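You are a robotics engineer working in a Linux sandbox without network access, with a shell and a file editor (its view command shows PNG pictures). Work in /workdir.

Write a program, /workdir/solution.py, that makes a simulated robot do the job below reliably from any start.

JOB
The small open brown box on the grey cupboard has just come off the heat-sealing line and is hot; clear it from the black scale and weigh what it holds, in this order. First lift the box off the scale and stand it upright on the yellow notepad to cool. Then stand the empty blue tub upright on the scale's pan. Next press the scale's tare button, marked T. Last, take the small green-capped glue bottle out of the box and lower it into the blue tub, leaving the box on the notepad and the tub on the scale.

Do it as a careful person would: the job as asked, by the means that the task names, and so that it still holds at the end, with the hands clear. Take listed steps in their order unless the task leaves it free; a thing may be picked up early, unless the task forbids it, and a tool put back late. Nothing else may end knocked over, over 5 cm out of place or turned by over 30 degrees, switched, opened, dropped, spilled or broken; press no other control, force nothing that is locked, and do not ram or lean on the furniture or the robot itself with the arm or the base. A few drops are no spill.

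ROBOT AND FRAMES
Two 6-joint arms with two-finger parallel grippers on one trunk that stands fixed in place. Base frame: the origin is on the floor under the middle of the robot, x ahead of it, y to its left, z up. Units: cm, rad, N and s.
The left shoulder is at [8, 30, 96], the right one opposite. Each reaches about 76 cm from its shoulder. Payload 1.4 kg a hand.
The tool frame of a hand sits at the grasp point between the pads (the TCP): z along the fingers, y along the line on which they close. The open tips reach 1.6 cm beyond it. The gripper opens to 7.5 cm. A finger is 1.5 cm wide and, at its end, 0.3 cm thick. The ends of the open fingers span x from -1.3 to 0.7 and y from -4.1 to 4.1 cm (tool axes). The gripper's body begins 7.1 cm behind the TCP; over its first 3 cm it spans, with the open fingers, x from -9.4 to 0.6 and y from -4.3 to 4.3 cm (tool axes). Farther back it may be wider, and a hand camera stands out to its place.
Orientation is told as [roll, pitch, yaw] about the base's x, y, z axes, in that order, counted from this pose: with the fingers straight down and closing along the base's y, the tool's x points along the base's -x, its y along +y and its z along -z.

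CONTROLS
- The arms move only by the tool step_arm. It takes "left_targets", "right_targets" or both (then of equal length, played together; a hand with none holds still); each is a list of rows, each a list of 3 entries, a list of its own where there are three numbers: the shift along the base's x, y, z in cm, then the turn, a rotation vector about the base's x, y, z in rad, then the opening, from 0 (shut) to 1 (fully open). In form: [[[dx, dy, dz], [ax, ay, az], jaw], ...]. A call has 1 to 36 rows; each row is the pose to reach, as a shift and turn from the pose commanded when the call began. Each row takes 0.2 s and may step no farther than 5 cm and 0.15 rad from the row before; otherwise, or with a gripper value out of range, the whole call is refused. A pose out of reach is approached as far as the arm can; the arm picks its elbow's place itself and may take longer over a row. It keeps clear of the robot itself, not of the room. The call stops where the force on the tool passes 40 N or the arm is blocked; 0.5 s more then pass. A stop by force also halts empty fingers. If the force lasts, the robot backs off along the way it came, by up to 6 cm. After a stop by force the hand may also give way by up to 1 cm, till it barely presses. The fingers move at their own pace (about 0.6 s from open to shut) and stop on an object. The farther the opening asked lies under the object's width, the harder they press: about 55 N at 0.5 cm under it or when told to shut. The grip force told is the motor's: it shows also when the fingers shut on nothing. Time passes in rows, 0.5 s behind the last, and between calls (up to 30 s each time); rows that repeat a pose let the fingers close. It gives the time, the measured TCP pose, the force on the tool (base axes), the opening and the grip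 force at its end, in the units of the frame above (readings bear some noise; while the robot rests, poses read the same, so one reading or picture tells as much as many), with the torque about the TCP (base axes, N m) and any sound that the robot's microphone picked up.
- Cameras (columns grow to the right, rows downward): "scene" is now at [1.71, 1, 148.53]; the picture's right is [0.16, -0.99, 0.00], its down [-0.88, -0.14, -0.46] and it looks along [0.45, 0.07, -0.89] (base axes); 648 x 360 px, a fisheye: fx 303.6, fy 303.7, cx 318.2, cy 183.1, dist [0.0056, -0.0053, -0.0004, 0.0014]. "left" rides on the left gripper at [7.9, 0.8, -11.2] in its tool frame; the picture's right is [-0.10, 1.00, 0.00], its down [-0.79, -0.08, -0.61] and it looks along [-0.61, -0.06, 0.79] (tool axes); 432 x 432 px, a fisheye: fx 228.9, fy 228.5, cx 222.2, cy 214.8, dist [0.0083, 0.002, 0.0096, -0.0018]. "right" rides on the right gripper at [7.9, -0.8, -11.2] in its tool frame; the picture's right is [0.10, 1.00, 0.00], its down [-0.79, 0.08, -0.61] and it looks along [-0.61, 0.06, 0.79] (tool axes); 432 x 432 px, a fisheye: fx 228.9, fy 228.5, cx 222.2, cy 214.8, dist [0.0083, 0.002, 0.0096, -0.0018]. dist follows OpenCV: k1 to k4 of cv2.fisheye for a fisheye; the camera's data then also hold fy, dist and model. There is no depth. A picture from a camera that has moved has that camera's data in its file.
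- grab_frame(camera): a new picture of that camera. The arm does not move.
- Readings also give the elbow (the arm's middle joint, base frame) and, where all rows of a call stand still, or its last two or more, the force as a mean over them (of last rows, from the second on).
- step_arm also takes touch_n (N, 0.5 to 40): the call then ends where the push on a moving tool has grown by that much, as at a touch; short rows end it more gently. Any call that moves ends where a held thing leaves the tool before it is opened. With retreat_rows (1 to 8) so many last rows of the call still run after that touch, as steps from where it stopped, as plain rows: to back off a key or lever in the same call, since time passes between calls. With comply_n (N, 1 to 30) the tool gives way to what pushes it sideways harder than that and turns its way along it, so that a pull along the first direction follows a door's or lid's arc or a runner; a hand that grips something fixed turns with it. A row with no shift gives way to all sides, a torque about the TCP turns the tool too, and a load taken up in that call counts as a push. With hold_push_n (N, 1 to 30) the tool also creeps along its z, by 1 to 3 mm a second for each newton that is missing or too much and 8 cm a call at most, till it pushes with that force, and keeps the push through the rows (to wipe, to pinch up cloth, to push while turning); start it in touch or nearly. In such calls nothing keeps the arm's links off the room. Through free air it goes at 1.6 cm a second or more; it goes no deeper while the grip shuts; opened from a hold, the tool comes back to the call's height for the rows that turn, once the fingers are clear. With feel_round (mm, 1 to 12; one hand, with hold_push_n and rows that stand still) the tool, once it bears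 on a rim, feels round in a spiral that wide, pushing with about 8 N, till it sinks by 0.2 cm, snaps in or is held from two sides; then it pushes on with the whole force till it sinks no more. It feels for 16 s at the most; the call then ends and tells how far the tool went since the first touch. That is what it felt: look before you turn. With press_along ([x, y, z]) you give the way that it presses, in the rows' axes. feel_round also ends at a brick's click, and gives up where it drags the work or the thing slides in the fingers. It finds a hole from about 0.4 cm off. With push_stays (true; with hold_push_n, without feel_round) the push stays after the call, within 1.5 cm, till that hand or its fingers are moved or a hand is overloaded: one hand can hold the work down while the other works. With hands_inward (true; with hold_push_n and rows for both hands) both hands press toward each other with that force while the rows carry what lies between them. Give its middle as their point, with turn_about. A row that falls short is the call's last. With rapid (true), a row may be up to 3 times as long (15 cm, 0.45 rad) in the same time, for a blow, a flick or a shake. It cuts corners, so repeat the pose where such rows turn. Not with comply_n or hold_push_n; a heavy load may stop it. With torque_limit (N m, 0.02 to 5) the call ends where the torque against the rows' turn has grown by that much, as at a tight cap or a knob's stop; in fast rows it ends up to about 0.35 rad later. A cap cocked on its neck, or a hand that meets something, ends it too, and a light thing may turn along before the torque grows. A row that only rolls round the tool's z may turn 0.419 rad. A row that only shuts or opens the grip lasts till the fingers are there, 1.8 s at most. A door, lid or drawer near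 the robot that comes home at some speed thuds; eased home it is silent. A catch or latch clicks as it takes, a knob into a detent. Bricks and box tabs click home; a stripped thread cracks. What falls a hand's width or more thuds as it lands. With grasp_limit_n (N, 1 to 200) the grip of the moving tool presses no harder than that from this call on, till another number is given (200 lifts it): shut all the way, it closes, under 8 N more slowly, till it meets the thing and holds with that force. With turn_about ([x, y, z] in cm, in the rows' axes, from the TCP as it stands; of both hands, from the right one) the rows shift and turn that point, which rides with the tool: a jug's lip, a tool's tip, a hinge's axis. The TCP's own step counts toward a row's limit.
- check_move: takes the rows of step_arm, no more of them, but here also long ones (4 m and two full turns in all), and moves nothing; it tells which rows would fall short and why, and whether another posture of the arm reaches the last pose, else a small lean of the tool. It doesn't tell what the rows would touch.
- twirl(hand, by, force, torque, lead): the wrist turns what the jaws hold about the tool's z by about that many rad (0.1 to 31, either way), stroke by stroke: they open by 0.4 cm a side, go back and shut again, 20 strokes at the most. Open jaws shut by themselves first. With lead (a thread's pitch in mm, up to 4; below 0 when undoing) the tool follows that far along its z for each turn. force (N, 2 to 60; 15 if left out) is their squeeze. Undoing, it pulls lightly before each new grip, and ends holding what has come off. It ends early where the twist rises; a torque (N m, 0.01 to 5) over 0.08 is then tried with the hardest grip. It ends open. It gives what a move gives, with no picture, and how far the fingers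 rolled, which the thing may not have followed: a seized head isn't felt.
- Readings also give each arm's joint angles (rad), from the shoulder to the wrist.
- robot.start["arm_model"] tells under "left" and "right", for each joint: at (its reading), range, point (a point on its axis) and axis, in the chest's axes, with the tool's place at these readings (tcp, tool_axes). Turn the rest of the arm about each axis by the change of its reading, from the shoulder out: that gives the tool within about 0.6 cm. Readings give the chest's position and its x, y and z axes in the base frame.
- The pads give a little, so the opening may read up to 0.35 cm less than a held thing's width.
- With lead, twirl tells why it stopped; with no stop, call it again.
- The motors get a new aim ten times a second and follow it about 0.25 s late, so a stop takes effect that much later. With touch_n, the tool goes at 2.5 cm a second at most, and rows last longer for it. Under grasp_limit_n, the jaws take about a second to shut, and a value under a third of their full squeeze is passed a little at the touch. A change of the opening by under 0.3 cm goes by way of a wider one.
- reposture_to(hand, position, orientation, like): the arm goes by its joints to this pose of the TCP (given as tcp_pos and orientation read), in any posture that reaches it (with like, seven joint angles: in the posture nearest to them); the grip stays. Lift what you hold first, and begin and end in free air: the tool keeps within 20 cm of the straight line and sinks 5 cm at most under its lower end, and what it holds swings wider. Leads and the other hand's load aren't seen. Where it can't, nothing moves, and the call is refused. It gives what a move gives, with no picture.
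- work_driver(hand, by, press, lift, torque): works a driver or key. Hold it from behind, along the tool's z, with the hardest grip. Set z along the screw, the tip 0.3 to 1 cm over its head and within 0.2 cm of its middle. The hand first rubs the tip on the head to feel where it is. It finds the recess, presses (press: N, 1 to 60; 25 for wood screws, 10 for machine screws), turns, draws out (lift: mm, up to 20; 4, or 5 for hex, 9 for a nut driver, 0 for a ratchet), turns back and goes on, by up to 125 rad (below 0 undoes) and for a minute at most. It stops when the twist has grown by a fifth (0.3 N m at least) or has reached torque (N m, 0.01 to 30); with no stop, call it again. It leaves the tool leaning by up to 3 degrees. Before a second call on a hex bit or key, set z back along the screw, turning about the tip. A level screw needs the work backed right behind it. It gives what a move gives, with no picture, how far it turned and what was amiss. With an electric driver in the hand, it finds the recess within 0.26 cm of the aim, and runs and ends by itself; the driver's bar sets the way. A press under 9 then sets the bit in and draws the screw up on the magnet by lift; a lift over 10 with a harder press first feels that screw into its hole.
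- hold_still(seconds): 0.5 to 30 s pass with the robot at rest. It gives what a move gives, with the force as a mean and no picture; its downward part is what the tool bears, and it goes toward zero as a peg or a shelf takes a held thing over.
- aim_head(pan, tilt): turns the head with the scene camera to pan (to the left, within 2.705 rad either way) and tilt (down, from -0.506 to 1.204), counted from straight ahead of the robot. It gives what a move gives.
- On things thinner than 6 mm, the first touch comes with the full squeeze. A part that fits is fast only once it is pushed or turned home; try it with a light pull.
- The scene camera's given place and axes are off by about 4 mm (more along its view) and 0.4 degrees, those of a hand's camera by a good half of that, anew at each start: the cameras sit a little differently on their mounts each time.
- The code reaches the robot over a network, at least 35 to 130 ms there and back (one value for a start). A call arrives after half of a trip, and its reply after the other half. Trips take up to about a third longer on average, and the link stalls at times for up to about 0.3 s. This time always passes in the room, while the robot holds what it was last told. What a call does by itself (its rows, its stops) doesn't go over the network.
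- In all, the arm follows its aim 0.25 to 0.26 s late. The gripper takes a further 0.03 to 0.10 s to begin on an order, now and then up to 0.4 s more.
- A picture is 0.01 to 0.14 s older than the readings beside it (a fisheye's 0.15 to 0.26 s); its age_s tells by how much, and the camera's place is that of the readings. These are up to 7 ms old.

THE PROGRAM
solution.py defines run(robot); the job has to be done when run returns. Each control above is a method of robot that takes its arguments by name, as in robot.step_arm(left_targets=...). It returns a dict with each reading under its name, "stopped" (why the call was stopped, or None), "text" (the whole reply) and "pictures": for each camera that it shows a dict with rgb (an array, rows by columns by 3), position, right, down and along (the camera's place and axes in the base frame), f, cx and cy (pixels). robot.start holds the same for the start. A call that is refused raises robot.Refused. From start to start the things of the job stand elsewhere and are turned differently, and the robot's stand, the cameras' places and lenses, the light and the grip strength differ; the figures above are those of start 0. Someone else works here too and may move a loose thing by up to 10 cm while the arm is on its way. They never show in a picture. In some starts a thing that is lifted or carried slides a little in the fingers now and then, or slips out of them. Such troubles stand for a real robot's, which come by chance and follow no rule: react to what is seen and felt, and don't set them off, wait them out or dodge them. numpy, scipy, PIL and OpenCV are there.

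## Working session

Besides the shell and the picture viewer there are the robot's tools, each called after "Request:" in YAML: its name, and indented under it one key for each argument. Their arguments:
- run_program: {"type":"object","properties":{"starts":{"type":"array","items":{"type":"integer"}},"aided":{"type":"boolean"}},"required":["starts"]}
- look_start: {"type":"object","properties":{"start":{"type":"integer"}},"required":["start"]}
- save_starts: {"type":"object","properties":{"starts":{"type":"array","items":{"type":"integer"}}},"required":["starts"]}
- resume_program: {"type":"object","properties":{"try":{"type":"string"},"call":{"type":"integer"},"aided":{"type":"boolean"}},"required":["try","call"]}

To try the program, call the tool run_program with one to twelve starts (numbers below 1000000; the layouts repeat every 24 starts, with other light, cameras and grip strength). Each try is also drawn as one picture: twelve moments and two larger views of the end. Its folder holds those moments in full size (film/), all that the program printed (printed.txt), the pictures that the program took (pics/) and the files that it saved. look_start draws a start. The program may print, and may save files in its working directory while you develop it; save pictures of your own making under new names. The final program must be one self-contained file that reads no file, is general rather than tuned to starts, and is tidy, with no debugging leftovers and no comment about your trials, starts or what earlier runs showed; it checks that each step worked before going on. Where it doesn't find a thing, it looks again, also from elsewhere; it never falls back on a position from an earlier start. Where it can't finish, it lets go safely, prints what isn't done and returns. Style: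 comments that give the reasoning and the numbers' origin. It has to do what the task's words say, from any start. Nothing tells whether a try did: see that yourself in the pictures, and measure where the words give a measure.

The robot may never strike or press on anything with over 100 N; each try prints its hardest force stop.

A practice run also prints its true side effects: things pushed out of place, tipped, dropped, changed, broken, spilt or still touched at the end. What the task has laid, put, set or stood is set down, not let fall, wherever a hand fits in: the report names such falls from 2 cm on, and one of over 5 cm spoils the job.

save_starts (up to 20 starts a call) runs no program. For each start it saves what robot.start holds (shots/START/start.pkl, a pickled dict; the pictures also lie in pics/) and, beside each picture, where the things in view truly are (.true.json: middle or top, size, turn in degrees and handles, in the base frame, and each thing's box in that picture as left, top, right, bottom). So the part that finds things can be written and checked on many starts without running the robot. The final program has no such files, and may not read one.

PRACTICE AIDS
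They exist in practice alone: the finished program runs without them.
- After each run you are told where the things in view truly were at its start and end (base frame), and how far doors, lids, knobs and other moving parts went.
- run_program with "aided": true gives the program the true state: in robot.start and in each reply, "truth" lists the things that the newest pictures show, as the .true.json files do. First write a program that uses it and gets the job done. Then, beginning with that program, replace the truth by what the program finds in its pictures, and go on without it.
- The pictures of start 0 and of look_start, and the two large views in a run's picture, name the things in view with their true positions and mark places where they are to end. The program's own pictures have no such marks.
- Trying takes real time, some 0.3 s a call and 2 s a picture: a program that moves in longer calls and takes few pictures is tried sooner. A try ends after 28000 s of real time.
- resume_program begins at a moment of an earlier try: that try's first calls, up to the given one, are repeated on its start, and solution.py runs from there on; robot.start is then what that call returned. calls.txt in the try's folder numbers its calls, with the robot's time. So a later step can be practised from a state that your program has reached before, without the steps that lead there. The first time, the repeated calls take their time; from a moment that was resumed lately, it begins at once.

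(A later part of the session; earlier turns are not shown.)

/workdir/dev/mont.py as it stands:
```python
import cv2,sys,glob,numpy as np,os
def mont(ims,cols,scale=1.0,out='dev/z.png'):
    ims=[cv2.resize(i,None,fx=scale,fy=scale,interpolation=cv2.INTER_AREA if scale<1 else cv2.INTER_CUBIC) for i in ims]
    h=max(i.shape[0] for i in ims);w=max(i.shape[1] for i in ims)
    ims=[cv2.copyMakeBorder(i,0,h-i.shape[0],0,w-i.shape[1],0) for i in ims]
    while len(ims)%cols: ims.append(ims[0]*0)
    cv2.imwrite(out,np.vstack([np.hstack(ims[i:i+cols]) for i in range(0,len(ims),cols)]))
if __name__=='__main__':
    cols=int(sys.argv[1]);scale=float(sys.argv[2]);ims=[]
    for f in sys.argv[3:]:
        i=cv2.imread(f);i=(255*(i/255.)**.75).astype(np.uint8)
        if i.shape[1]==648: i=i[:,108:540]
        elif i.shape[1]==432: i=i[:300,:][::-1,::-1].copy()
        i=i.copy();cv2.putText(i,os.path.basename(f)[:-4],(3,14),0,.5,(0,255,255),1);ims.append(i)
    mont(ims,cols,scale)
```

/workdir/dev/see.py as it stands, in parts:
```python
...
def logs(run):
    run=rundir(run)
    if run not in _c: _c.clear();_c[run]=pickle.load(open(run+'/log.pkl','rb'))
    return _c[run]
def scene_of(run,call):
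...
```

```bash
cd /workdir && cat dev/mock.py dev/lag.py dev/see.py dev/tr.sh dev/build.sh; ls runs; nproc; free -g
```

```text
"""Offline smoke test: kinematic robot, flat-coloured ray-cast pictures.  mock.py START [event ...]"""
from lib import *
import cv2,time
G=load('a_geom','b_things','c_vision','d_arm','e_plan','f_eyes','g_job','z_dev');globals().update(G)
from pl import true_world
np.set_printoptions(precision=2,suppress=True,linewidth=200)
class Mock:
    class Refused(Exception): pass
    def draw(self,*a): pass
    def __init__(s,start,events):
        s.w=true_world(start);d=pickle.load(open(f'/workdir/shots/{start%24}/start.pkl','rb'));s.d=d;s.events=events
        s.a={n:Arm(n) for n in('left','right')};s.held=None;s.n=0;s.tare=0;s.head=d['head pan, tilt'];s.rays={};s.count={}
        r=np.random.default_rng(start)
        for n,a in s.a.items():
            a.note(d);a.aimed=a.read.copy();a.error=nudged(np.eye(4),r.normal(size=6)*([.5]*3+[.025]*3));a.cam=inv(a.read)@camera_pose(d['pictures'][n])
        s.start={**d,**s.reply()}
    def reply(s,stopped=None):
        o={'stopped':stopped,'text':'','t':s.n}
        for n,a in s.a.items():
            o.update({n+'_tcp_pos':list(a.read[:3,3]),n+'_orientation':list(Rotation.from_matrix(a.read[:3,:3]@STRAIGHT_DOWN).as_euler('xyz')),n+'_finger_gap':a.gap,
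              n+'_elbow':list((np.array([8,30*a.side,96])+a.posture(a.at())[1])/2+[0,0,12]),n+'_contact_force':[0,0,0]})
        return o
    def hold_still(s,seconds): return s.reply()
    def aim_head(s,pan,tilt): s.head=pan,tilt;return s.reply()
    def put_thing(s,name,at):
        if holder_of(s.w,s.w['bottle'])==name: s.w['bottle']=at@inv(s.w[name])@s.w['bottle']
        s.w[name]=at
    def level(s,name,at):
        h=name=='bottle' and holder_of(s.w,standing(*at[:2,3],84))
        return s.w[h][2,3]+CONTAINERS[h].floor if h else levels_under(s.w,at[None,:3,3])[0]
    def drop(s,lie=False):
        a,name,g=s.held;at=s.w[name];z=s.level(name,at);print('      [mock] %s let go %.1f high'%(name,at[2,3]-z))
        s.put_thing(name,standing(*at[:2,3],z,yaw_of(at)));s.held=None
        if lie: s.w[name]=lie(s,name)
    def step_arm(s,left_targets=None,right_targets=None,**k):
        s.n+=1
        for n,rows in(('left',left_targets),('right',right_targets)):
            if not rows: continue
            a=s.a[n];assert 1<=len(rows)<=36;prev=np.zeros(6);base=a.aimed
            for r in rows:
                c=np.r_[r[0],r[1]];assert norm((c-prev)[:3])<=5 and norm((c-prev)[3:])<=.15 and 0<=r[2]<=1,(c,prev);prev=c
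                a.aimed=nudged(base,c);a.read=a.aimed.copy();a.gap=r[2]*7.5
                if not np.isfinite(a.strain(a.at(),51.7)): print('      [mock] out of reach',a.posture(a.at())[0].round(1))
                if s.held and s.held[0] is a:
                    name=s.held[1];wd=2.55 if name=='bottle' else .2
                    if a.gap>wd+.2: s.drop();continue
                    a.gap=wd;at=a.at()@inv(s.held[2]);low=s.level(name,at)-at[2,3]
                    if low>0 and lean_of(at)<.3: a.read=shifted(a.read,low*UP)
                    s.put_thing(name,a.at()@inv(s.held[2]))
                elif not s.held:
                    for name in('bottle','box','tub'):
                        line=put(inv(s.w[name])@a.at(),np.array([[.3,y,.8] for y in np.linspace(-.4,.4,9)]))
                        if a.gap<(2.7 if name=='bottle' else .3) and gap_to(name,line).min()<.1: s.held=a,name,inv(s.w[name])@a.at();a.gap=2.55 if name=='bottle' else .2;s.count[name]=s.count.get(name,0)+1;break
                tip=(inv(s.w['scale'])@a.at()@np.r_[FINGERTIP,1])[:3]-BUTTON
                if a.gap<.1 and norm(tip[:2])<3 and tip[2]<-.2:
                    a.read=shifted(a.read,(-.2-tip[2])*UP)
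                    if norm(tip[:2])<1.1 and tip[2]<-1: s.tare=s.weight()
                skip=(s.held[1],) if s.held else ()
                if a.gap>1 and clearance(s.w,put(a.at(),hand_points(a.gap)),skip)<-.1 and not (a.gap<2.9 and len(set(map(str,[q[0] for q in rows])))==1): print('      [mock] touch',s.n,{m:round(gap_to(m,put(inv(t)@a.at(),hand_points(a.gap))).min(),1) for m,t in s.w.items()})
                for e in list(s.events):
                    out=e(s,a)
                    if out: s.events.remove(e)
                    if isinstance(out,str): return s.reply(out)
        return s.reply()
    def weight(s):
        return sum(m for n,m in(('box',20),('tub',45),('bottle',45)) if outside(put(inv(s.w['scale']),s.w[n][None,:3,3]),SCALE_SIZE[:2])[0]<0 and not(s.held and s.held[1]==n))
    def grab_frame(s,camera):
        p=dict(s.d['pictures'][camera])
        if camera=='scene':
            R=turn([0,0,s.head[0]])@turn([0,s.head[1],0]);told=true=pose([3.7,.8,151.1],np.array([-R[:,1],-R[:,2],R[:,0]]).T)
        else: a=s.a[camera];told,true=a.read@a.cam,a.at()@a.cam
        p.update(position=told[:3,3],right=told[:3,0],down=told[:3,1],along=told[:3,2])
        v=View(p,Body(np.eye(4)))
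        if camera not in s.rays: s.rays[camera]=v.rays(np.stack(np.meshgrid(np.arange(v.width),np.arange(v.height)),-1)).reshape(-1,3).astype(np.float32)
        rays=s.rays[camera]@true[:3,:3].T.astype(np.float32);eye=true[:3,3];depth=np.full(len(rays),1e3,np.float32);im=np.tile(np.float32([140,150,185]),(len(rays),1))
        parts=[(Solid(block([47,92],[-50,70],[0,82])),np.eye(4),(100,105,112)),(SHAPES['scale'],s.w['scale'],(35,36,42)),(SHAPES['display'],s.w['scale'],(140,160,145)),(SHAPES['pad'],s.w['pad'],(165,170,115)),
          (Solid(disc(3.2,0),disc(3.2,8.8)),s.w['bottle'],(120,70,20)),(Solid(disc(2.7,8.8),disc(2.7,11)),s.w['bottle'],(15,90,55))]
        txt=str(s.weight()-s.tare)+' g'
        for i,ch in enumerate(txt):
            y=(len(txt)/2-i-.5)*1.05
            if ch!=' ': parts.append((Solid(block([-9.3,-8.1],[y-.35,y+.35],[1.9,1.92])),s.w['scale'],(30,35,30)))
        for n,col in(('box',(95,75,35)),('tub',(20,25,110))):
            c=CONTAINERS[n];parts+=[(q,s.w[n],col) for q in SCREENS[n]+[Solid(ring(*c.foot,0,0),ring(*c.foot,0,c.floor))]]
        for a in s.a.values():
            parts+=[(q,b.world(),(40,40,42)) for q,b,_ in a.screens(Body(a.at()))[:-2] if q.gap(put(inv(b.world()),eye[None]))[0]>1]
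            parts+=[(SHAPES[n],a.at()@pose([0,sd*a.gap/2,0]),(40,40,42)) for n,sd in TIPS.items()]
        for q,at,col in parts:
            c=put(at,q.corners);m=c.mean(0)-eye;rr=norm(c-c.mean(0),axis=1).max()
            idx=np.nonzero(rays@unit(m)>(np.sqrt(1-(rr/norm(m))**2) if rr<norm(m) else -1))[0]
            e=put(inv(at),eye[None])[0];en,le=q.crossings(e,e+300*rays[idx]@at[:3,:3]);t=en.max(1)*300
            hit=(t<le.min(1)*300)&(t<depth[idx])&(t>0);depth[idx[hit]]=t[hit];im[idx[hit]]=col
        p['rgb']=cv2.GaussianBlur(im.reshape(v.height,v.width,3),(0,0),.6).astype(np.uint8)
        T=[dict(name=TRUE_NAMES[n],centre=put(at,np.array([[0,0,MIDDLES[n]]]))[0]) for n,at in s.w.items()]
        return dict(pictures={camera:p},truth=T)
def mover(name,d,dyaw=0,near=9):
    def e(s,a):
        if not s.held and gap_to(name,put(inv(s.w[name]),a.at()[None,:3,3]))[0]<near and s.n>8:
            print('      [mock] moved',name);at=nudged(s.w[name],np.r_[d,0,0,0,dyaw]);at[2,3]=82 if name in('pad','scale') else s.level(name,at);s.put_thing(name,at);return True
    return e
def slip(name,after,lie=False):
    def e(s,a):
        if s.held and s.held[1]==name and norm(s.w[name][:3,3]-e.__dict__.setdefault('p',s.w[name][:3,3]))>after:
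            s.drop(lie);a.gap=0;return 'the held thing left the tool'
    return e
def slide(name,after,c):
    def e(s,a):
        if s.held and s.held[1]==name and norm(s.w[name][:3,3]-e.__dict__.setdefault('p',s.w[name][:3,3]))>after:
            at=s.w[name];tcp=a.at()[:3,3];at=shifted(pose(tcp,turn(c[3]*a.at()[:3,1]))@shifted(at,-tcp),c[:3]);s.held=a,name,inv(at)@a.at();print('      [mock] slid');return True
    return e
def lying(yaw): return lambda s,n:standing(*s.w[n][:2,3],s.w[n][2,3]+1.6,yaw)@pose([-3,0,0],turn([0,np.pi/2,0]))
def leaning_in(yaw,lean): return lambda s,n:standing(*s.w[n][:2,3],s.w[n][2,3]+1.6*np.sin(lean),yaw+yaw_of(s.w[holder_of(s.w,s.w[n])]))@pose([0,0,0],turn([0,lean,0]))
if __name__=='__main__':
    m=Mock(int(sys.argv[1]),[eval(e) for e in sys.argv[2:]]);t=time.time();G['run'](m);w=m.w
    print('END box margin %.1f tub margin %.1f tare %d bottle in %s calls %d %.0fs'%(margin_on('pad',w['pad'],'box',w['box']),margin_on('scale',w['scale'],'tub',w['tub']),m.tare,holder_of(w,w['bottle']),m.n,time.time()-t))
from see import *
log,looks=logs(sys.argv[1]);side=sys.argv[2];lo,hi=int(sys.argv[3]),int(sys.argv[4])
arm=Arm(side);arm.note(log[0][2]);cmd=arm.read.copy()
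for i,(n,a,r) in enumerate(log):
    if n=='grab_frame':continue
    old=arm.read;arm.note(r);mv=side+'_targets' in a
    if mv: t=a[side+'_targets'][-1];cmd=nudged(cmd,np.r_[t[0],t[1]])
    c=change_between(cmd,arm.read)
    if lo<=i<=hi and (mv or norm(change_between(old,arm.read)[:3])>.05): print(i,'n%d'%len(a[side+'_targets']) if mv else n[:4],'%.1f'%norm(t[0]) if mv else '','off',c[:3],np.degrees(c[3:]).round(1),np.round(r[side+'_contact_force']).astype(int),r['stopped'] or '')
"""see.py RUN call... : redoes the looks that ended at these calls and draws them"""
from lib import *
import cv2
globals().update(load('a_geom','b_things','c_vision','d_arm','e_plan','f_eyes','g_job'))
np.set_printoptions(precision=2,suppress=True,linewidth=200)
def rundir(r): return r if os.path.isdir(r) else sorted(glob.glob(f'/workdir/runs/*_start{r}'))[-1]
_c={}
def logs(run):
    run=rundir(run)
    if run not in _c: _c.clear();_c[run]=pickle.load(open(run+'/log.pkl','rb'))
    return _c[run]
def scene_of(run,call):
    log,looks=logs(run)
    av,world,cams,grey,held=dict(looks)[call]
    arms=[Arm('left'),Arm('right')]
    for a,v in zip(arms,av): vars(a).update(v)
    pics={c:log[call-len(cams)+1+i][2]['pictures'][c] for i,c in enumerate(cams)}
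    held=held and Held(arms[held[0]=='right'],held[1],held[2])
    truth={t['name']:t for i in range(len(cams)) for t in log[call-i][2].get('truth',[])}
    return Scene(arms,world,pics,dict(grey),held),arms,cams,truth
def draw(sc,v,s=1.5,crop=None):
    im=cv2.resize((255*(v.rgb[:,:,::-1]/255)**.7).astype(np.uint8),None,fx=s,fy=s,interpolation=cv2.INTER_CUBIC)
    for n,b in sc.bodies.items():
        for shape in shapes_of(n):
            pts,px,w=outline_in(v,shape,b,sc.screens(),.25)
            if len(px)<4: continue
            o,f=find_edges(v,shape,px,w,3)
            for p,ok in zip(px,f&(abs(o)<1.5)): cv2.circle(im,tuple(np.round(((p+.5)*s-.5)*4).astype(int)),3,(0,255,0) if ok else (0,0,255),-1,cv2.LINE_AA,2)
    if v.width==432: return im[:int(300*s)][::-1,::-1].copy()
    return im
try: shapes_of
except NameError: shapes_of=lambda n:[colour_of(n)]
def redo(run,call):
    sc,arms,cams,truth=scene_of(run,call)
    first=len(cams)>1 and arms[cams[1]=='right'].doubt[0]>HAND_KNOWN[0]
    seen_,missed=sc.explain((30,25,20,16)*bool(first)+(12,9,6,4,3,3))
    return sc,seen_,missed,truth
if __name__=='__main__':
    ims=[]
    for c in sys.argv[2:]:
        which=c[-1] if c[-1] in 'sh' else 'sh';call=int(c.rstrip('sh'))
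        sc,seen_,missed,truth=redo(sys.argv[1],call)
        print(call,' '.join('%s%s[%s]'%(n[:3],'!' if n in missed else '' if n in seen_ else '?',','.join('%d:%d'%(a,100*b) for a,b in s)) for n,s in sc.scores.items()))
        for v in sc.views:
            if v.width==432 and 'h' in which: i=draw(sc,v,1.2)
            elif v.width!=432 and 's' in which: i=draw(sc,v,2.0)[190:550,400:918].copy()
            else: continue
            cv2.putText(i,str(call),(3,14),0,.5,(0,255,255),1);ims.append(i)
    mont(ims,min(3,len(ims)),1,'/workdir/dev/z.png')
#!/bin/bash
for s in "$@"; do d=$(ls -d /workdir/runs/*_start$s | tail -1); echo "== $d"; cat $d/trace.txt; done
#!/bin/bash
cd /workdir
P="src/a_geom.py src/b_things.py src/c_vision.py src/d_arm.py src/e_plan.py src/f_eyes.py src/g_job.py"
if [ "$1" = final ]; then cat $P > solution.py; else cat $P src/z_dev.py > solution.py; fi
python3 -c "import ast;ast.parse(open('solution.py').read())"; wc -l solution.py
002_start1
004_start0
005_start0
006_start4
006_start5
006_start9
007_start4
008_start4
009_start4
010_start0
010_start15
010_start4
010_start5
011_start0
011_start4
011_start5
2
               total        used        free      shared  buff/cache   available
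Mem:               3           0           3           0           0           3
Swap:              0           0           0
```

```bash
cd /workdir && cat runs/011_start5/trace.txt | cut -c1-220 | tail -60; ls runs/011_start5
```

```text
#5 - box[39:92](-0.4 -0.9 -0.0) tub[56:100](0.0 -0.9 -0.0)
mount [-0.108 -0.116  0.063  0.    -0.     0.   ]
#10 l dh0.9/2.0 lag[-0.2 -0.  -0. ]
mount [ 0.014 -0.079 -0.219 -0.001 -0.     0.001]
#16 r dh1.8/4.3 lag[-0.1 -0.1  0.2]
#19 -
#24 l dh0.4/1.2 lag[-0.   0.1  0.3]
PLAN box left > [ 58.  -12.6  82.8] gap 2.9 pitch 60 yaw -0 grip [-1.5  4.  10.8] span 40.9/46.2 price 6.9
#28 l dh0.4/0.6 box[7:71,177:97](0.1 0.1 0.0) lag[ 0.  -0.1 -0.5] off[-2.88 -0.48  3.9 ]/1
#33 l dh0.0/0.2 box[8:87,174:77](-0.1 0.2 0.0) lag[-0.3 -0.1  0.2] off[-1.99 -0.15  3.66]/1
#40 l dh0.0/0.1 box[8:100,136:97](-0.2 0.4 0.0) lag[-0.4 -0.   0.1] off[ 0.19 -0.1  -0.15]/2
#50 l dh0.1/0.3 box[18:94,153:100](0.0 0.1 0.0 tilt2) lag[-0.4 -0.  -1.5] off[-0.19 -0.03 -0.41]/0 HELD z86.03 lean2.1 gap0.20
#54 l dh0.4/0.8 box[20:90,152:99](0.1 0.1 0.1 tilt1) lag[-0.2  0.3 -0.1] off[-0.21 -0.03 -0.37]/0 HELD z85.85 lean0.8 gap0.20
#59 l dh0.2/0.3 box[20:100,171:98](0.1 0.3 -0.0 tilt1) lag[-0.2  0.3  0.2] off[-0.13 -0.08 -0.36]/1 HELD z83.38 lean0.9 gap0.20
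   lower 0.56 lag 0.22
   lower 0.18 lag 0.23
   lower 0.04 lag 0.47
   lower 0.04 lag 0.85
   lower 0.11 lag 1.29
   lower 0.13 lag 1.69
#69 l dh0.1/0.4 pad[52:98,67:98](0.7 0.1 0.0) box[6:100,139:97](0.1 0.4 0.0 tilt1) lag[0.  0.1 0.1] off[-0.09 -0.16 -0.32]/1 HELD z82.94 lean1.3 gap0.20
#78 - pad[105:93](0.7 0.1 0.0) box[41:100](-0.1 0.2 -0.0)
#83 l dh0.5/1.2 pad[105:94,0:0](0.7 0.1 0.0) box[41:100,0:0](-0.1 0.2 -0.0) lag[-0.2  0.1  0.3] off[11.88 44.12  3.74]/45
PLAN tub left > [64.6 12.6 83.8] gap 3.8 pitch 48 yaw 13 grip [-6.   0.5  6.8] span 47.1/45.3 price 5.6
#87 l dh0.3/0.3 pad[104:95,0:0](0.7 0.1 0.0) tub[36:100,202:99](0.1 -0.1 -0.0) lag[-0.2 -0.1  0.3] off[-2.72 -0.9   5.96]/1
#92 l dh0.1/0.2 pad[104:95,0:0](0.7 0.1 0.0) tub[36:100,212:96](0.1 -0.1 -0.0) lag[-0.2 -0.2  0.3] off[-1.71 -0.35  4.11]/1
#99 l dh0.1/0.2 pad[105:95,0:0](0.7 0.1 0.0) tub[35:100,191:93](0.1 -0.2 -0.0) lag[-0.2 -0.1  0.6] off[-0.02  0.13  0.12]/0
#105 l dh0.0/0.2 pad[105:96,0:0](0.7 0.1 0.0) tub[38:94,190:96](0.2 -0.2 0.0 tilt2) lag[-0.5 -0.1 -0.5] off[-0.13  0.23  0.12]/1 HELD z84.23 lean1.6 gap0.24
Setback: the left hand is held up
real 327 s, own 12 s
calls.txt
film
film.png
log.pkl
pics
printed.txt
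solution.py
trace.txt
```

```bash
cd /workdir/dev && python3 lag.py 5 left 96 112; python3 lag.py 4 left 220 240; cut -c1-200 ../runs/011_start4/trace.txt | tail -62
```

```text
96 n3 1.1 off [-0.2  -0.11  0.58] [-0.3  0.1  0.1] [-4  0  0] 
100 n9 0.0 off [-0.19 -0.1   0.56] [-0.2  0.1  0.2] [-6 -1  1] 
101 n7 2.0 off [-0.57 -0.2  -0.89] [-0.4  1.6 -0.1] [-6 -2 -2] 
102 n5 1.2 off [-0.47 -0.13 -0.48] [-0.2  1.1 -0.1] [-7 -1 -2] 
106 n20 22.6 off [-0.25  2.98 -1.62] [4.2 2.  3.7] [-2  4 -2] 
PLAN box right > [ 64.5 -36.5  82.8] gap 2.9 pitch 56 yaw -2 grip [-1.5 -4.  10.4] span 45.1/46.4 price 2.7
#28 r dh0.4/0.7 pad[0:0,57:100](0.3 -0.8 0.0) box[13:69,172:98](-0.2 -0.1 0.0) lag[-0.4  0.1  0.3] off[-3.49  0.71  5.18]/1
#33 r dh0.2/0.2 box[25:96,114:96](-0.2 -0.3 0.0) lag[-0.3  0.   0.7] off[-1.79  0.16  4.24]/2
#45 r dh0.1/0.1 box[26:96,139:94](-0.1 -0.2 0.0) lag[-0.1  0.2  0.8] off[-0.13 -0.1  -0.14]/1
#51 r dh0.1/0.2 box[35:100,176:100](-0.1 -0.2 0.0 tilt1) lag[-0.4 -0.1 -0.8] off[-0.08  0.02 -0.35]/1 HELD z85.71 lean1.0 gap0.21
#56 r dh0.0/0.4 box[5:0,169:100](-0.5 -1.2 -0.7 tilt2) bot?[0:0,0:0](-0.3 -1.3 -0.7 tilt2) lag[-0.1  0.4 -0.1] off[-0.15 -0.03 -0.36]/0 HELD z85.52 lean0.4 gap0.21
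#61 r dh0.1/0.3 box[0:0,183:98](-0.5 -1.1 -0.7 tilt2) bot?[0:0,0:0](-0.3 -1.3 -0.7 tilt2) lag[-0.1  0.4 -0.7] off[-0.14 -0.02 -0.33]/1 HELD z83.59 lean1.6 gap0.21
   lower 0.13 lag -1.07
   lower -0.08 lag -0.89
   lower -0.33 lag -0.75
   lower -0.45 lag -0.51
   lower -0.49 lag -0.19
   lower -0.53 lag 0.14
#71 r dh0.7/1.1 box[0:0,158:98](-0.3 -0.9 -0.0 tilt2) bot?[0:0,0:0](-0.1 -1.1 0.0 tilt2) lag[0.  0.1 0. ] off[-0.1  -0.03 -0.32]/1 HELD z82.99 lean1.2 gap0.21
#80 - box[47:100](-0.2 -0.2 -0.0)
#85 l dh0.3/1.1 box[46:100,0:0](-0.2 -0.2 -0.0) lag[-0.1  0.2  0.5] off[-11.01  58.12   5.41]/46
PLAN tub left > [65.8 -4.  83.8] gap 3.8 pitch 64 yaw -16 grip [-6.1 -0.5  8.2] span 47.7/47.5 price 5.0
#89 l dh0.1/0.8 tub[13:100,213:96](-0.0 -0.0 0.0) lag[0.  0.3 0.9] off[-2.74  0.57  4.73]/1
#95 l dh0.1/0.8 tub[0:0,180:93](0.1 -0.1 0.0) lag[0.1 0.1 0.7] off[-1.73  0.15  2.71]/2
#102 l dh0.1/0.4 tub[0:0,271:86](0.0 -0.0 0.0) lag[-0.   0.3  0.5] off[ 0.16  0.03 -0.16]/1
#111 l dh0.0/0.2 tub[0:0,255:86](0.1 0.1 0.1 tilt2) lag[-0.5  0.1 -0.4] off[ 0.28 -0.13 -0.22]/2 HELD z84.11 lean0.8 gap0.27
#115 l dh0.3/1.2 tub[0:0,264:85](-0.1 -0.2 0.1 tilt3) lag[-0.3  0.5 -0.7] off[ 0.22 -0.1  -0.13]/2 HELD z85.23 lean4.2 gap0.27
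#120 l dh0.1/0.2 tub[0:0,261:85](-0.1 -0.2 0.1 tilt3) lag[-0.4  0.5 -1.7] off[ 0.13 -0.14 -0.14]/2 HELD z84.57 lean3.5 gap0.27
   lower 0.35 lag -1.86
   lower 0.27 lag -1.54
   lower 0.17 lag -1.26
   lower 0.14 lag -0.90
   lower 0.11 lag -0.55
   lower 0.09 lag -0.19
   lower 0.10 lag 0.22
   lower 0.12 lag 0.63
   lower 0.19 lag 1.08
   lower 0.24 lag 1.51
#134 l dh0.2/0.2 sca![23:95,49:8](-0.0 -0.1 0.0) tub[0:0,208:89](-0.1 -0.4 0.1 tilt3) lag[ 0. -0.  0.] off[ 0.07 -0.17 -0.09]/2 HELD z84.07 lean1.1 gap0.27
#142 - tub[60:98](-0.2 -0.1 0.2)
#147 r dh0.8/1.6 tub[31:100,139:98](-0.2 -0.0 0.1) lag[-0.  -0.2  0.4] off[-2.85  3.5   6.66]/93
PLAN tub right > [64.5 -9.  83.8] gap 3.8 pitch 53 yaw 34 grip [-0.5  3.5  6.8] span 46.5/44.3 price 1.4
#151 r dh0.2/0.4 tub[29:96,186:91](-0.2 -0.0 0.1) lag[-0.2 -0.4  0.2] off[-3.28 -0.39  5.45]/1
#156 r dh0.0/0.4 tub[16:100,196:87](-0.1 -0.0 0.1) lag[-0.2 -0.2  0.2] off[-2.15 -0.09  3.8 ]/2
#163 r dh0.0/0.2 tub[0:0,224:93](-0.2 0.0 0.1) lag[-0.1 -0.3  0.5] off[ 0.23 -0.1  -0.01]/1
#173 r dh0.0/0.1 tub[0:0,258:84](-0.6 0.2 -0.0 tilt2) lag[-0.4 -0.2 -1. ] off[ 0.4  -0.11  0.21]/4 HELD z85.65 lean2.3 gap0.27
#177 r dh0.1/0.3 tub[0:0,259:77](-0.4 -0.0 -0.1 tilt2) lag[-0.4 -0.2 -2. ] off[ 0.19 -0.    0.28]/2 HELD z84.85 lean3.4 gap0.27
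#182 r dh0.1/0.3 tub[0:0,259:77](-0.3 -0.1 -0.1 tilt1) lag[-0.4 -0.1 -1.4] off[ 0.22 -0.01  0.32]/2 HELD z85.33 lean2.4 gap0.27
   lower 0.48 lag -1.42
   lower 0.17 lag -1.33
   lower -0.06 lag -1.17
   lower -0.01 lag -0.72
   lower -0.02 lag -0.34
   lower 0.08 lag 0.15
   lower 0.09 lag 0.55
   lower 0.10 lag 0.95
   lower 0.23 lag 1.46
   lower 0.24 lag 1.86
#196 r dh0.1/0.1 tub[0:0,219:90](-0.2 -0.0 0.2 tilt4) lag[-0.1  0.   0.1] off[ 0.2  -0.03  0.05]/3 HELD z84.42 lean5.0 gap0.27
#205 - tub[59:100](0.1 -0.1 0.0)
#210 r dh0.4/0.4 tub[18:100,147:98](-0.2 -0.1 0.0) lag[-0.1 -0.2  0.3] off[-6.94 -0.47  8.79]/6
PLAN tub right > [64.2 -8.9 83.8] gap 3.8 pitch 60 yaw 17 grip [0.5 3.5 6.8] span 43.3/41.6 price 1.3
#214 r dh0.6/0.5 tub[0:0,165:96](0.0 0.0 0.1) lag[ 0.1 -0.1  0.8] off[-3.48 -0.21  5.72]/1
#219 r dh0.1/0.1 tub[0:0,187:95](0.1 0.0 0.1) lag[-0.1 -0.1  0.5] off[-2.38  0.02  4.2 ]/1
#227 r dh0.2/0.2 tub[0:0,253:81](0.0 0.1 0.0) lag[-0.2  0.1  0.5] off[0.34 0.06 0.24]/1
Setback: the right hand is held up
real 652 s, own 24 s
```

View /workdir/runs/011_start5/film.png

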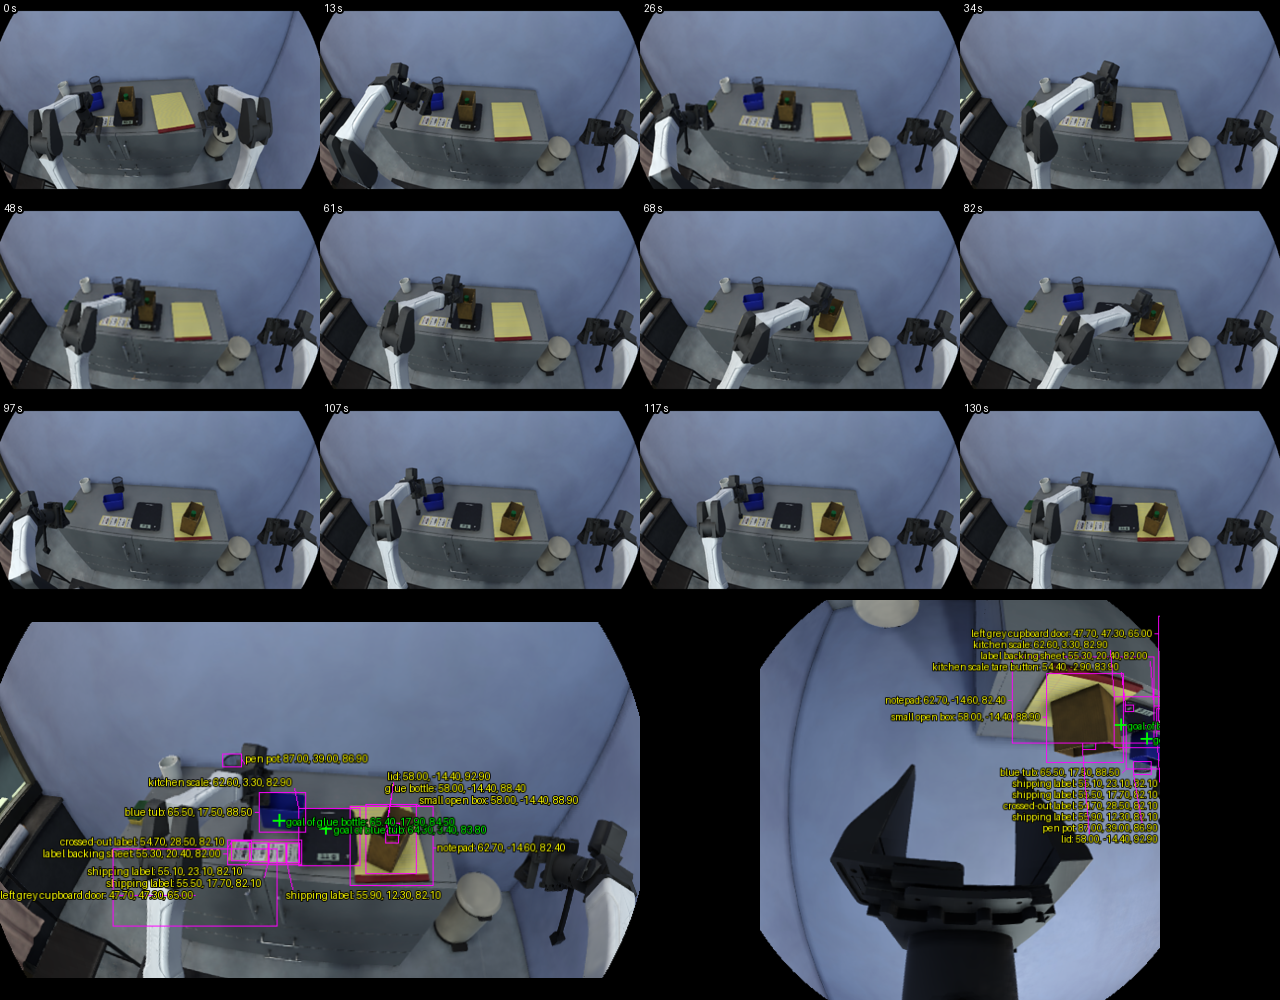

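```bash
cd /workdir/dev && python3 lag.py 4 left 100 124; echo; python3 lag.py 4 right 160 186;  python3 lag.py 4 right 222 240; cat ../runs/011_start4/printed.txt | tail -5 | cut -c1-300
```

```text
103 n9 0.0 off [0.01 0.2  0.56] [ 0.1 -0.4 -0. ] [-8  1  0] 
104 n7 2.0 off [-0.35  0.23 -1.29] [0.1 1.8 0.2] [-5  1 -2] 
105 n6 1.5 off [-0.61  0.2  -1.63] [0.1 2.7 0.1] [-13   2  -2] 
106 n3 0.6 off [-0.48  0.15 -0.79] [-0.   1.9  0.1] [-16   1  -3] 
107 n3 0.6 off [-0.44  0.08 -0.28] [-0.   1.8  0.1] [1 0 1] 
108 n3 0.5 off [-0.49  0.1  -0.41] [-0.  2.  0.] [ 0 -1  1] 
112 n28 32.1 off [-0.27  0.55 -0.72] [0.6 1.7 0.4] [-8  4 -1] 
116 n6 0.7 off [-0.37  0.51 -1.79] [1.5 2.9 0.3] [ 6 -4 -1] 
117 n2 0.1 off [-0.44  0.51 -1.7 ] [1.5 2.9 0.5] [ 3 -2  0] 
121 n2 0.3 off [-0.36  0.4  -1.86] [1.3 2.6 0.6] [ 3 -1 -3] 
122 n3 0.4 off [-0.38  0.32 -1.54] [1.2 2.5 0.5] [ 2 -2  0] 
123 n3 0.4 off [-0.25  0.27 -1.26] [0.9 1.9 0.6] [ 5 -3  0] 
124 n3 0.4 off [-0.21  0.22 -0.9 ] [0.7 1.6 0.5] [ 4 -2  0] 

160 n3 1.2 off [-0.11 -0.27  0.46] [ 0.2 -0.1  0.4] [-7 -4  0] 
164 n2 0.2 off [ 0.11 -0.21  0.37] [ 0.4 -0.4  0.5] [3 1 1] 
165 n2 0.2 off [ 0.08 -0.18 -0.26] [0.1 0.3 0.5] [5 1 1] 
166 n3 0.5 off [ 0.04 -0.17 -0.77] [-0.1  0.4  0.1] [ 8  2 -1] 
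167 n3 0.5 off [-0.06 -0.19 -1.25] [-0.2  0.6  0.2] [-1 -1 -3] 
168 n3 0.5 off [-0.13 -0.18 -1.27] [-0.3  0.7  0.1] [-2 -2 -2] 
169 n9 0.0 off [-0.06 -0.2  -0.87] [-0.2  0.8 -0. ] [2 1 0] 
170 n7 2.0 off [-0.43 -0.25 -1.02] [-0.6  1.5 -0. ] [-8 -4 -4] 
174 n13 3.5 off [-0.4  -0.23 -2.07] [-1.   2.9  0.4] [ 2 -1 -3] 
178 n6 1.0 off [-0.44 -0.11 -2.14] [-0.9  2.6 -0.1] [ 0  0 -4] 
179 n4 1.1 off [-0.35 -0.05 -1.36] [-0.7  2.2 -0.2] [ 5  2 -1] 
183 n4 1.0 off [-0.43 -0.05 -1.42] [-0.5  2.4  0.1] [5 1 0] 
184 n3 0.4 off [-0.46 -0.04 -1.33] [-0.4  2.3  0.2] [ 4  3 -1] 
185 n3 0.4 off [-0.32 -0.01 -1.17] [-0.2  1.7  0.2] [ 9  5 -1] 
186 n3 0.4 off [-0.26  0.1  -0.72] [-0.   1.3  0.3] [10  6  0] 
222 n3 1.1 off [-0.34  0.02  0.23] [-0.2  0.3  0.4] [-5 -1  0] 
223 n3 1.1 off [-0.37  0.12  0.25] [-0.2  0.   0.3] [-8 -3  1] 
224 n3 1.2 off [-0.24  0.09  0.38] [0.1 0.1 0.1] [-6 -2  1] 
225 hold  off [-0.17  0.13  0.51] [ 0.2 -0.1  0.2] [-6 -2 -1] 
228 n2 0.3 off [0.11 0.2  0.71] [ 0.3 -0.3  0.1] [1 2 2] 
229 n2 0.3 off [0.14 0.14 0.18] [ 0.1 -0.   0.1] [6 3 1] 
230 n3 0.4 off [ 0.2   0.2  -0.19] [ 0.1 -0.1  0.1] [6 2 0] 
231 n3 0.4 off [ 0.26  0.18 -0.53] [ 0.1 -0.   0.1] [ 4  3 -1] 
232 n2 0.4 off [ 0.13  0.09 -0.81] [-0.   0.2  0. ] [ 4  2 -2] 
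233 n9 0.0 off [-0.04  0.04 -0.92] [-0.2  0.7  0. ] [3 2 0] 
234 n7 2.0 off [-0.61 -0.19 -2.39] [-1.1  2.6  0. ] [-2 -2 -4] 
```

```bash
cd /workdir/dev && cut -c1-170 ../runs/011_start0/trace.txt | tail -88 | grep -v lower
```

```text
mount [-0.335 -0.124  0.249 -0.    -0.     0.001]
#10 l dh0.9/2.6 lag[ 0.   0.1 -0.1]
mount [ 0.401 -0.155  0.096  0.001  0.001 -0.   ]
#16 r dh1.2/3.9 lag[ 0.  -0.   0.4]
#19 -
#24 l dh0.5/1.7 lag[0.1 0.1 0.3]
PLAN box left > [ 60.7 -17.   82.8] gap 2.9 pitch 68 yaw -0 grip [-1.5 -4.  11.6] span 39.2/48.2 price 9.4
#28 l dh0.7/0.4 box[0:0,147:98](0.0 -0.4 0.0) lag[0.1 0.  0.7] off[-2.51 -0.03  3.86]/1
#34 l dh0.2/0.3 box[0:0,163:98](0.1 -0.5 0.0) lag[-0.1 -0.1  0.3] off[-1.62 -0.24  2.69]/1
#44 l dh0.2/0.3 box[0:0,211:99](0.2 -0.3 0.0) lag[ 0.1 -0.1  0.6] off[ 0.   -0.01 -0.02]/1
#51 l dh0.2/0.3 box[0:0,210:97](0.2 -0.4 0.1 tilt2) lag[-0.2  0.  -1.8] off[ 0.09  0.04 -0.05]/1 HELD z85.66 lean1.9 gap0.20
#56 l dh0.5/1.2 box[35:0,211:99](-1.4 -2.0 0.3 tilt2) bot?[0:0,0:0](-1.5 -1.9 0.4 tilt2) lag[ 0.   0.3 -0.2] off[-0.    0.05 -0.04]/0 HELD z86.34 lean1.9 gap0.20
#61 l dh0.2/0.5 box[34:2,211:99](-1.2 -1.9 0.6 tilt1) bot?[0:0,0:0](-1.3 -1.8 0.6 tilt1) lag[-0.2  0.1  0.2] off[-0.03  0.07 -0.03]/0 HELD z83.89 lean0.6 gap0.20
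#72 l dh0.7/0.4 box[32:43,211:98](-0.8 -1.7 1.3 tilt1) bot?[0:0,0:0](-1.0 -1.6 1.3 tilt1) lag[-0.1 -0.   0.1] off[-0.05  0.05 -0.05]/0 HELD z84.22 lean2.0 gap0.20
#80 - box[50:100](-0.1 -0.2 -0.0)
#85 l dh0.6/0.7 box[50:100,0:0](-0.1 -0.1 -0.0) lag[-0.1  0.1  0.6] off[13.36 55.28  4.28]/73
PLAN tub left > [65.8 18.3 83.8] gap 3.8 pitch 64 yaw 2 grip [ 6.1 -0.5  8.2] span 49.3/38.8 price 9.0
#89 l dh0.4/0.2 tub[36:97,170:92](0.0 0.1 0.0) lag[-0.2  0.3  0.2] off[-2.86  0.22  3.73]/0
#94 l dh0.1/0.3 tub[34:97,183:98](-0.0 0.2 0.0) lag[-0.1  0.1  0.6] off[-1.41 -0.37  2.55]/0
#101 l dh0.1/0.4 tub[30:96,154:92](0.0 0.2 0.0) lag[-0.   0.1  0.6] off[0.01 0.13 0.02]/1
#107 l dh0.1/0.0 tub[31:100,164:87](0.1 0.2 0.0 tilt2) lag[-0.4  0.1 -0.8] off[-0.15  0.25 -0.05]/2 HELD z84.13 lean1.9 gap0.26
#113 l dh0.2/0.4 sca[6:83,49:61](-0.3 0.1 0.0) tub[35:100,155:98](-0.1 -0.1 -0.0 tilt2) lag[-0.6  0.3 -0.9] off[0.02 0.17 0.04]/2 HELD z86.96 lean1.7 gap0.26
#118 l dh0.1/0.1 tub[38:100,149:90](-0.1 -0.1 -0.1 tilt2) lag[-0.6  0.1 -0.6] off[0.09 0.13 0.07]/2 HELD z84.95 lean1.8 gap0.26
#131 l dh0.1/0.3 sca[0:0,76:63](-0.2 0.2 0.0) tub[35:100,127:98](-0.0 -0.2 -0.0 tilt1) lag[ 0.1 -0.1  0.1] off[ 0.04  0.26 -0.  ]/2 HELD z83.89 lean2.0 gap0.26
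#139 - tub[55:98](-0.0 -0.0 -0.0)
#144 l dh1.2/0.6 tub[0:0,69:92](-0.0 -0.4 0.0) lag[0.1 0.3 0.2] off[-12.73 -13.54   2.23]/40
#148 l dh0.1/0.4 tub[0:0,44:100](0.2 -0.3 0.0) lag[-0.1  0.   0.4] off[-10.43 -14.21  -3.61]/41
#157 l dh0.1/0.2 tub[0:0,39:97](0.3 -0.2 0.0) lag[ 0.7 -0.4  0.1] off[ -9.99 -13.72  -6.2 ]/40
   press [ 0.10167784 -0.04564587 -0.04748261] 0.6443942195090386
#161 l dh0.1/0.1 tub[0:0,41:100](0.3 -0.2 0.0) lag[ 0.7 -0.4  0.6] off[ -9.79 -13.62  -6.31]/40
   press [ 0.12349014 -0.0552075  -0.03367851] 1.3043942195090352
#165 l dh0.0/0.1 tub[0:0,41:95](0.4 -0.2 0.0) lag[ 0.7 -0.4  1.3] off[ -9.75 -13.69  -6.33]/40
   press [ 0.12208168 -0.06169726 -0.08189775] 1.94439421950905
#169 l dh0.1/0.1 tub[0:0,40:100](0.5 -0.2 0.0) lag[ 0.7 -0.4  1.9] off[ -9.62 -13.68  -6.35]/40
   press [ 0.11435498 -0.08665599 -0.07860467] 2.5943942195090415
#173 l dh0.1/0.1 tub[0:0,41:100](0.7 -0.1 0.0) lag[ 0.7 -0.4  2.6] off[ -9.71 -13.78  -6.33]/40
   press [ 0.12043751 -0.01788522 -0.05489768] 3.2543942195090523
#177 l dh0.0/0.1 tub[0:0,41:97](0.7 -0.1 0.0) lag[ 0.7 -0.4  3.3] off[ -9.51 -13.71  -6.34]/40
   press [ 0.13960455 -0.05570913 -0.06936716] 3.904394219509058
#181 l dh0.0/0.1 tub[0:0,39:100](0.8 -0.1 0.0) lag[ 0.7 -0.4  3.9] off[ -9.62 -13.8   -6.35]/40
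#187 l dh0.2/0.5 tub[0:0,59:100](0.7 -0.3 0.0) lag[ 0.4 -0.  -0.6] off[-12.75 -13.92  -0.41]/42
#190 - tub[55:100](0.0 -0.1 -0.0)
#195 r dh0.6/2.0 tub[55:100,53:100](-0.0 -0.0 0.0) lag[-0.  -0.4  0.2] off[-30.22 -33.67   8.9 ]/32
PLAN bottle right > [60.  -3.1 82. ] gap 5.0 pitch 44 yaw 24 grip [0.  0.2 9.9] span 44.8/46.4 price 5.6
#199 r dh0.1/0.4 bot[6:100,23:95](0.1 -0.3 0.1) lag[-0.1 -0.3  0.4] off[-2.27  0.17  6.  ]/0
#204 r dh0.1/0.1 bot[0:0,18:88](0.1 -0.3 0.1) lag[-0.1 -0.1  0.7] off[-1.74  0.12  4.39]/1
#216 r dh0.2/0.2 bot?[0:0,0:0](0.1 -0.3 0.1) lag[-0.1 -0.1 -0.4] off[0.16 0.04 0.01]/0
#224 r dh0.2/0.2 bot[0:0,28:89](0.0 -0.4 0.3 tilt4) lag[ 0.1  0.1 -1.1] off[0.13 0.   0.3 ]/1 HELD z96.18 lean4.2 gap2.53
#230 r dh0.5/0.7 bot[0:0,29:86](-0.0 -0.3 0.2 tilt1) lag[-0.1 -0.2  0.4] off[ 0.23 -0.    0.29]/2 HELD z84.37 lean1.5 gap2.53
#235 r dh0.0/0.2 bot[0:0,29:86](-0.1 -0.2 0.2 tilt1) lag[-0.  -0.3  0.4] off[ 0.3  -0.    0.23]/2 HELD z83.01 lean0.7 gap2.53
#244 r dh0.2/0.2 bot[0:0,29:89](-0.2 -0.3 0.1 tilt1) lag[ 0.1 -0.1  0.1] off[0.27 0.03 0.27]/2 HELD z82.14 lean2.9 gap2.55
#254 - bot[15:100]
#259 l dh0.8/0.2 bot[4:100,39:92](-0.1 -0.4 0.1) lag[-0.1  0.1  0.4] off[-8.61  0.34  7.93]/120
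PLAN bottle left > [67.2 17.8 84.2] gap 5.0 pitch 60 yaw -30 grip [-0.1  0.  10. ] span 43.5/42.5 price 0.0
#263 l dh0.5/0.3 bot[0:0,39:92](0.1 -0.4 0.1) lag[-0.   0.1  0.5] off[-2.88  0.14  4.42]/0
#270 l dh0.1/0.3 bot[0:0,64:93](0.1 -0.3 0.1) lag[-0.3  0.3  0.1] off[-0.65  0.05  0.77]/1
#274 l dh0.1/0.1 sca?[0:0,12:50](-2.2 0.3 0.0) bot[0:0,66:95](0.2 -0.3 0.1) lag[-0.3  0.2  0.3] off[-0.04  0.07  0.17]/0
#281 l dh0.2/0.6 bot[0:0,35:88](0.1 -0.3 -0.0 tilt1) lag[-0.2  0.2 -1.6] off[-0.05  0.1   0.22]/0 HELD z83.79 lean1.7 gap2.52
#287 l dh0.7/0.7 bot[0:0,35:91](0.3 -0.1 0.1 tilt1) lag[-0.3 -0.2  0.1] off[-0.09  0.06  0.2 ]/1 HELD z95.67 lean0.7 gap2.52
#295 l dh0.2/0.1 bot[0:0,40:72](0.4 0.0 0.1) lag[-0.2 -0.2  0.6] off[-0.12 -0.29  0.23]/2 HELD z85.17 lean1.5 gap2.52
#304 l dh0.3/0.7 bot![0:0,30:43](0.4 0.1 0.0 tilt3) lag[0.1 0.1 0.1] off[-0.14 -0.29  0.22]/2 HELD z84.25 lean2.9 gap2.52
#312 - bot[14:100](0.0 -0.0 0.0)
real 821 s, own 29 s
```

```bash
cd /workdir/dev && cat lib.py && cat > kin.py <<'EOF'
from see import *
log,looks=logs('0');print({k:v for k,v in log[0][2]['arm_model']['left'].items() if k!='joints'});
for j in log[0][2]['arm_model']['left'].get('joints',[]): print(j)
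EOF
python3 kin.py
```

```text
import pickle,sys,os,json,glob
sys.path.insert(0,'/workdir/dev')
from mont import mont
def load(*parts):
    g={}
    exec(compile(''.join(open(f'/workdir/src/{p}.py').read() for p in parts),'sol','exec'),g);return g
{'at': [0.00506, 0.46408, 0.0, 1.62647, 1.0465, 1.57778, -0.00367], 'range': [[-2.58309, 3.01942], [-1.53589, 2.05949], [0.0, 0.0], [0.03491, 3.05433], [-1.53589, 1.53589], [0.03491, 3.10669], [-2.05949, 2.05949]], 'point': [[6.0, 30.0, -4.09], [8.0, 29.99, 0.0], [8.0, 29.99, 0.0], [19.82, 29.93, 23.61], [44.06, 29.81, 16.65], [48.05, 29.79, 9.27], [44.11, 29.83, 5.72]], 'axis': [[0.0, 0.0, -1.0], [0.005, 1.0, 0.0], [0.0, 0.0, 0.0], [0.005, 1.0, 0.0], [0.005, 1.0, 0.0], [1.0, -0.005, 0.0047], [-0.0047, -0.007, 1.0]], 'slides': [False, False, False, False, False, False, False], 'tcp': [39.77, 29.96, -7.4], 'tool_axes': [[-1.0, 0.0088, -0.0046], [0.0087, 0.9999, 0.007], [0.0047, 0.007, -1.0]]}
```

```bash
cd /workdir/dev && export OMP_NUM_THREADS=1 && python3 see.py 0 51 56 72
```

```text
51 sca[0:0,44:100] pad[113:98,76:92] box[0:0,210:97] tub?[7:100,0:0] bot?[0:0,0:0]
56 sca?[0:0,0:0] pad[40:95,33:84] box[35:0,211:99] tub[45:100,0:0] bot?[0:0,0:0]
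72 sca[15:100,0:0] pad[40:95,46:78] box[32:43,211:98] tub[45:100,0:0] bot?[0:0,0:0]
```

View /workdir/dev/z.png

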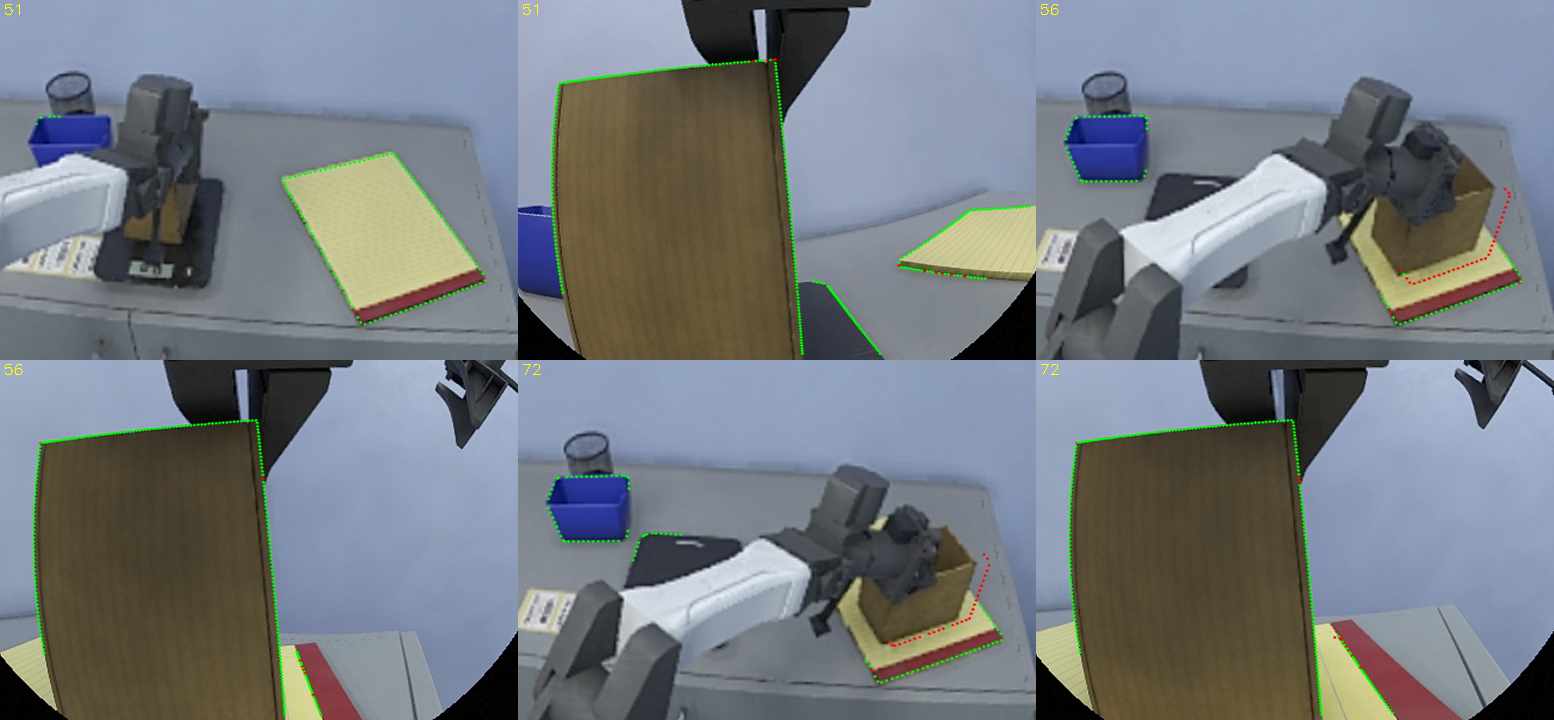

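```bash
cd /workdir/dev && export OMP_NUM_THREADS=1 && cat > col.py <<'EOF'
from see import *
# colour ratios on the red binding, all looks
for run in sorted(glob.glob('/workdir/runs/01[01]_start*')):
    log,looks=logs(run);out={}
    for call,_ in looks[1:14]:
        sc,arms,cams,truth=scene_of(run,call)
        if 'pad' not in sc.bodies: continue
        for v,c in zip(sc.views,cams):
            r,g,b=np.moveaxis(cv2.GaussianBlur(v.rgb,(0,0),.6)/v.grey,-1,0)
            m=cv2.erode(((r>1.35*g)&(r>1.2*b)&(b>.8*g)&(r>.25)).astype(np.uint8),np.ones((3,3)))>0
            if m.sum()>60: out.setdefault(c,[]).append([np.median(r[m]),np.median(g[m]/r[m]),np.median(b[m]/r[m]),v.masks['pad'][m].mean(),v.masks['box'][m].mean()])
    for c,o in out.items(): print(run[-12:],c,np.min(o,0),np.max(o,0))
EOF
python3 col.py
```

```text
s/011_start0 scene [0.83 0.31 0.31 1.   0.  ] [0.99 0.33 0.37 1.   0.  ]
s/011_start0 left [0.95 0.3  0.32 0.99 0.  ] [1.01 0.34 0.39 1.   0.  ]
s/011_start0 right [0.92 0.31 0.35 1.   0.  ] [0.92 0.31 0.35 1.   0.  ]
s/011_start4 scene [0.73 0.34 0.35 0.94 0.  ] [0.98 0.37 0.41 1.   0.03]
s/011_start4 left [0.86 0.35 0.38 1.   0.  ] [0.86 0.35 0.38 1.   0.  ]
s/011_start4 right [0.74 0.31 0.34 0.93 0.  ] [0.95 0.33 0.38 1.   0.  ]
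s/011_start5 scene [0.81 0.3  0.3  0.98 0.  ] [1.02 0.35 0.37 1.   0.03]
s/011_start5 left [0.96 0.3  0.31 1.   0.  ] [0.99 0.34 0.37 1.   0.  ]
s/011_start5 right [0.88 0.31 0.34 0.99 0.  ] [0.88 0.31 0.34 0.99 0.  ]
```

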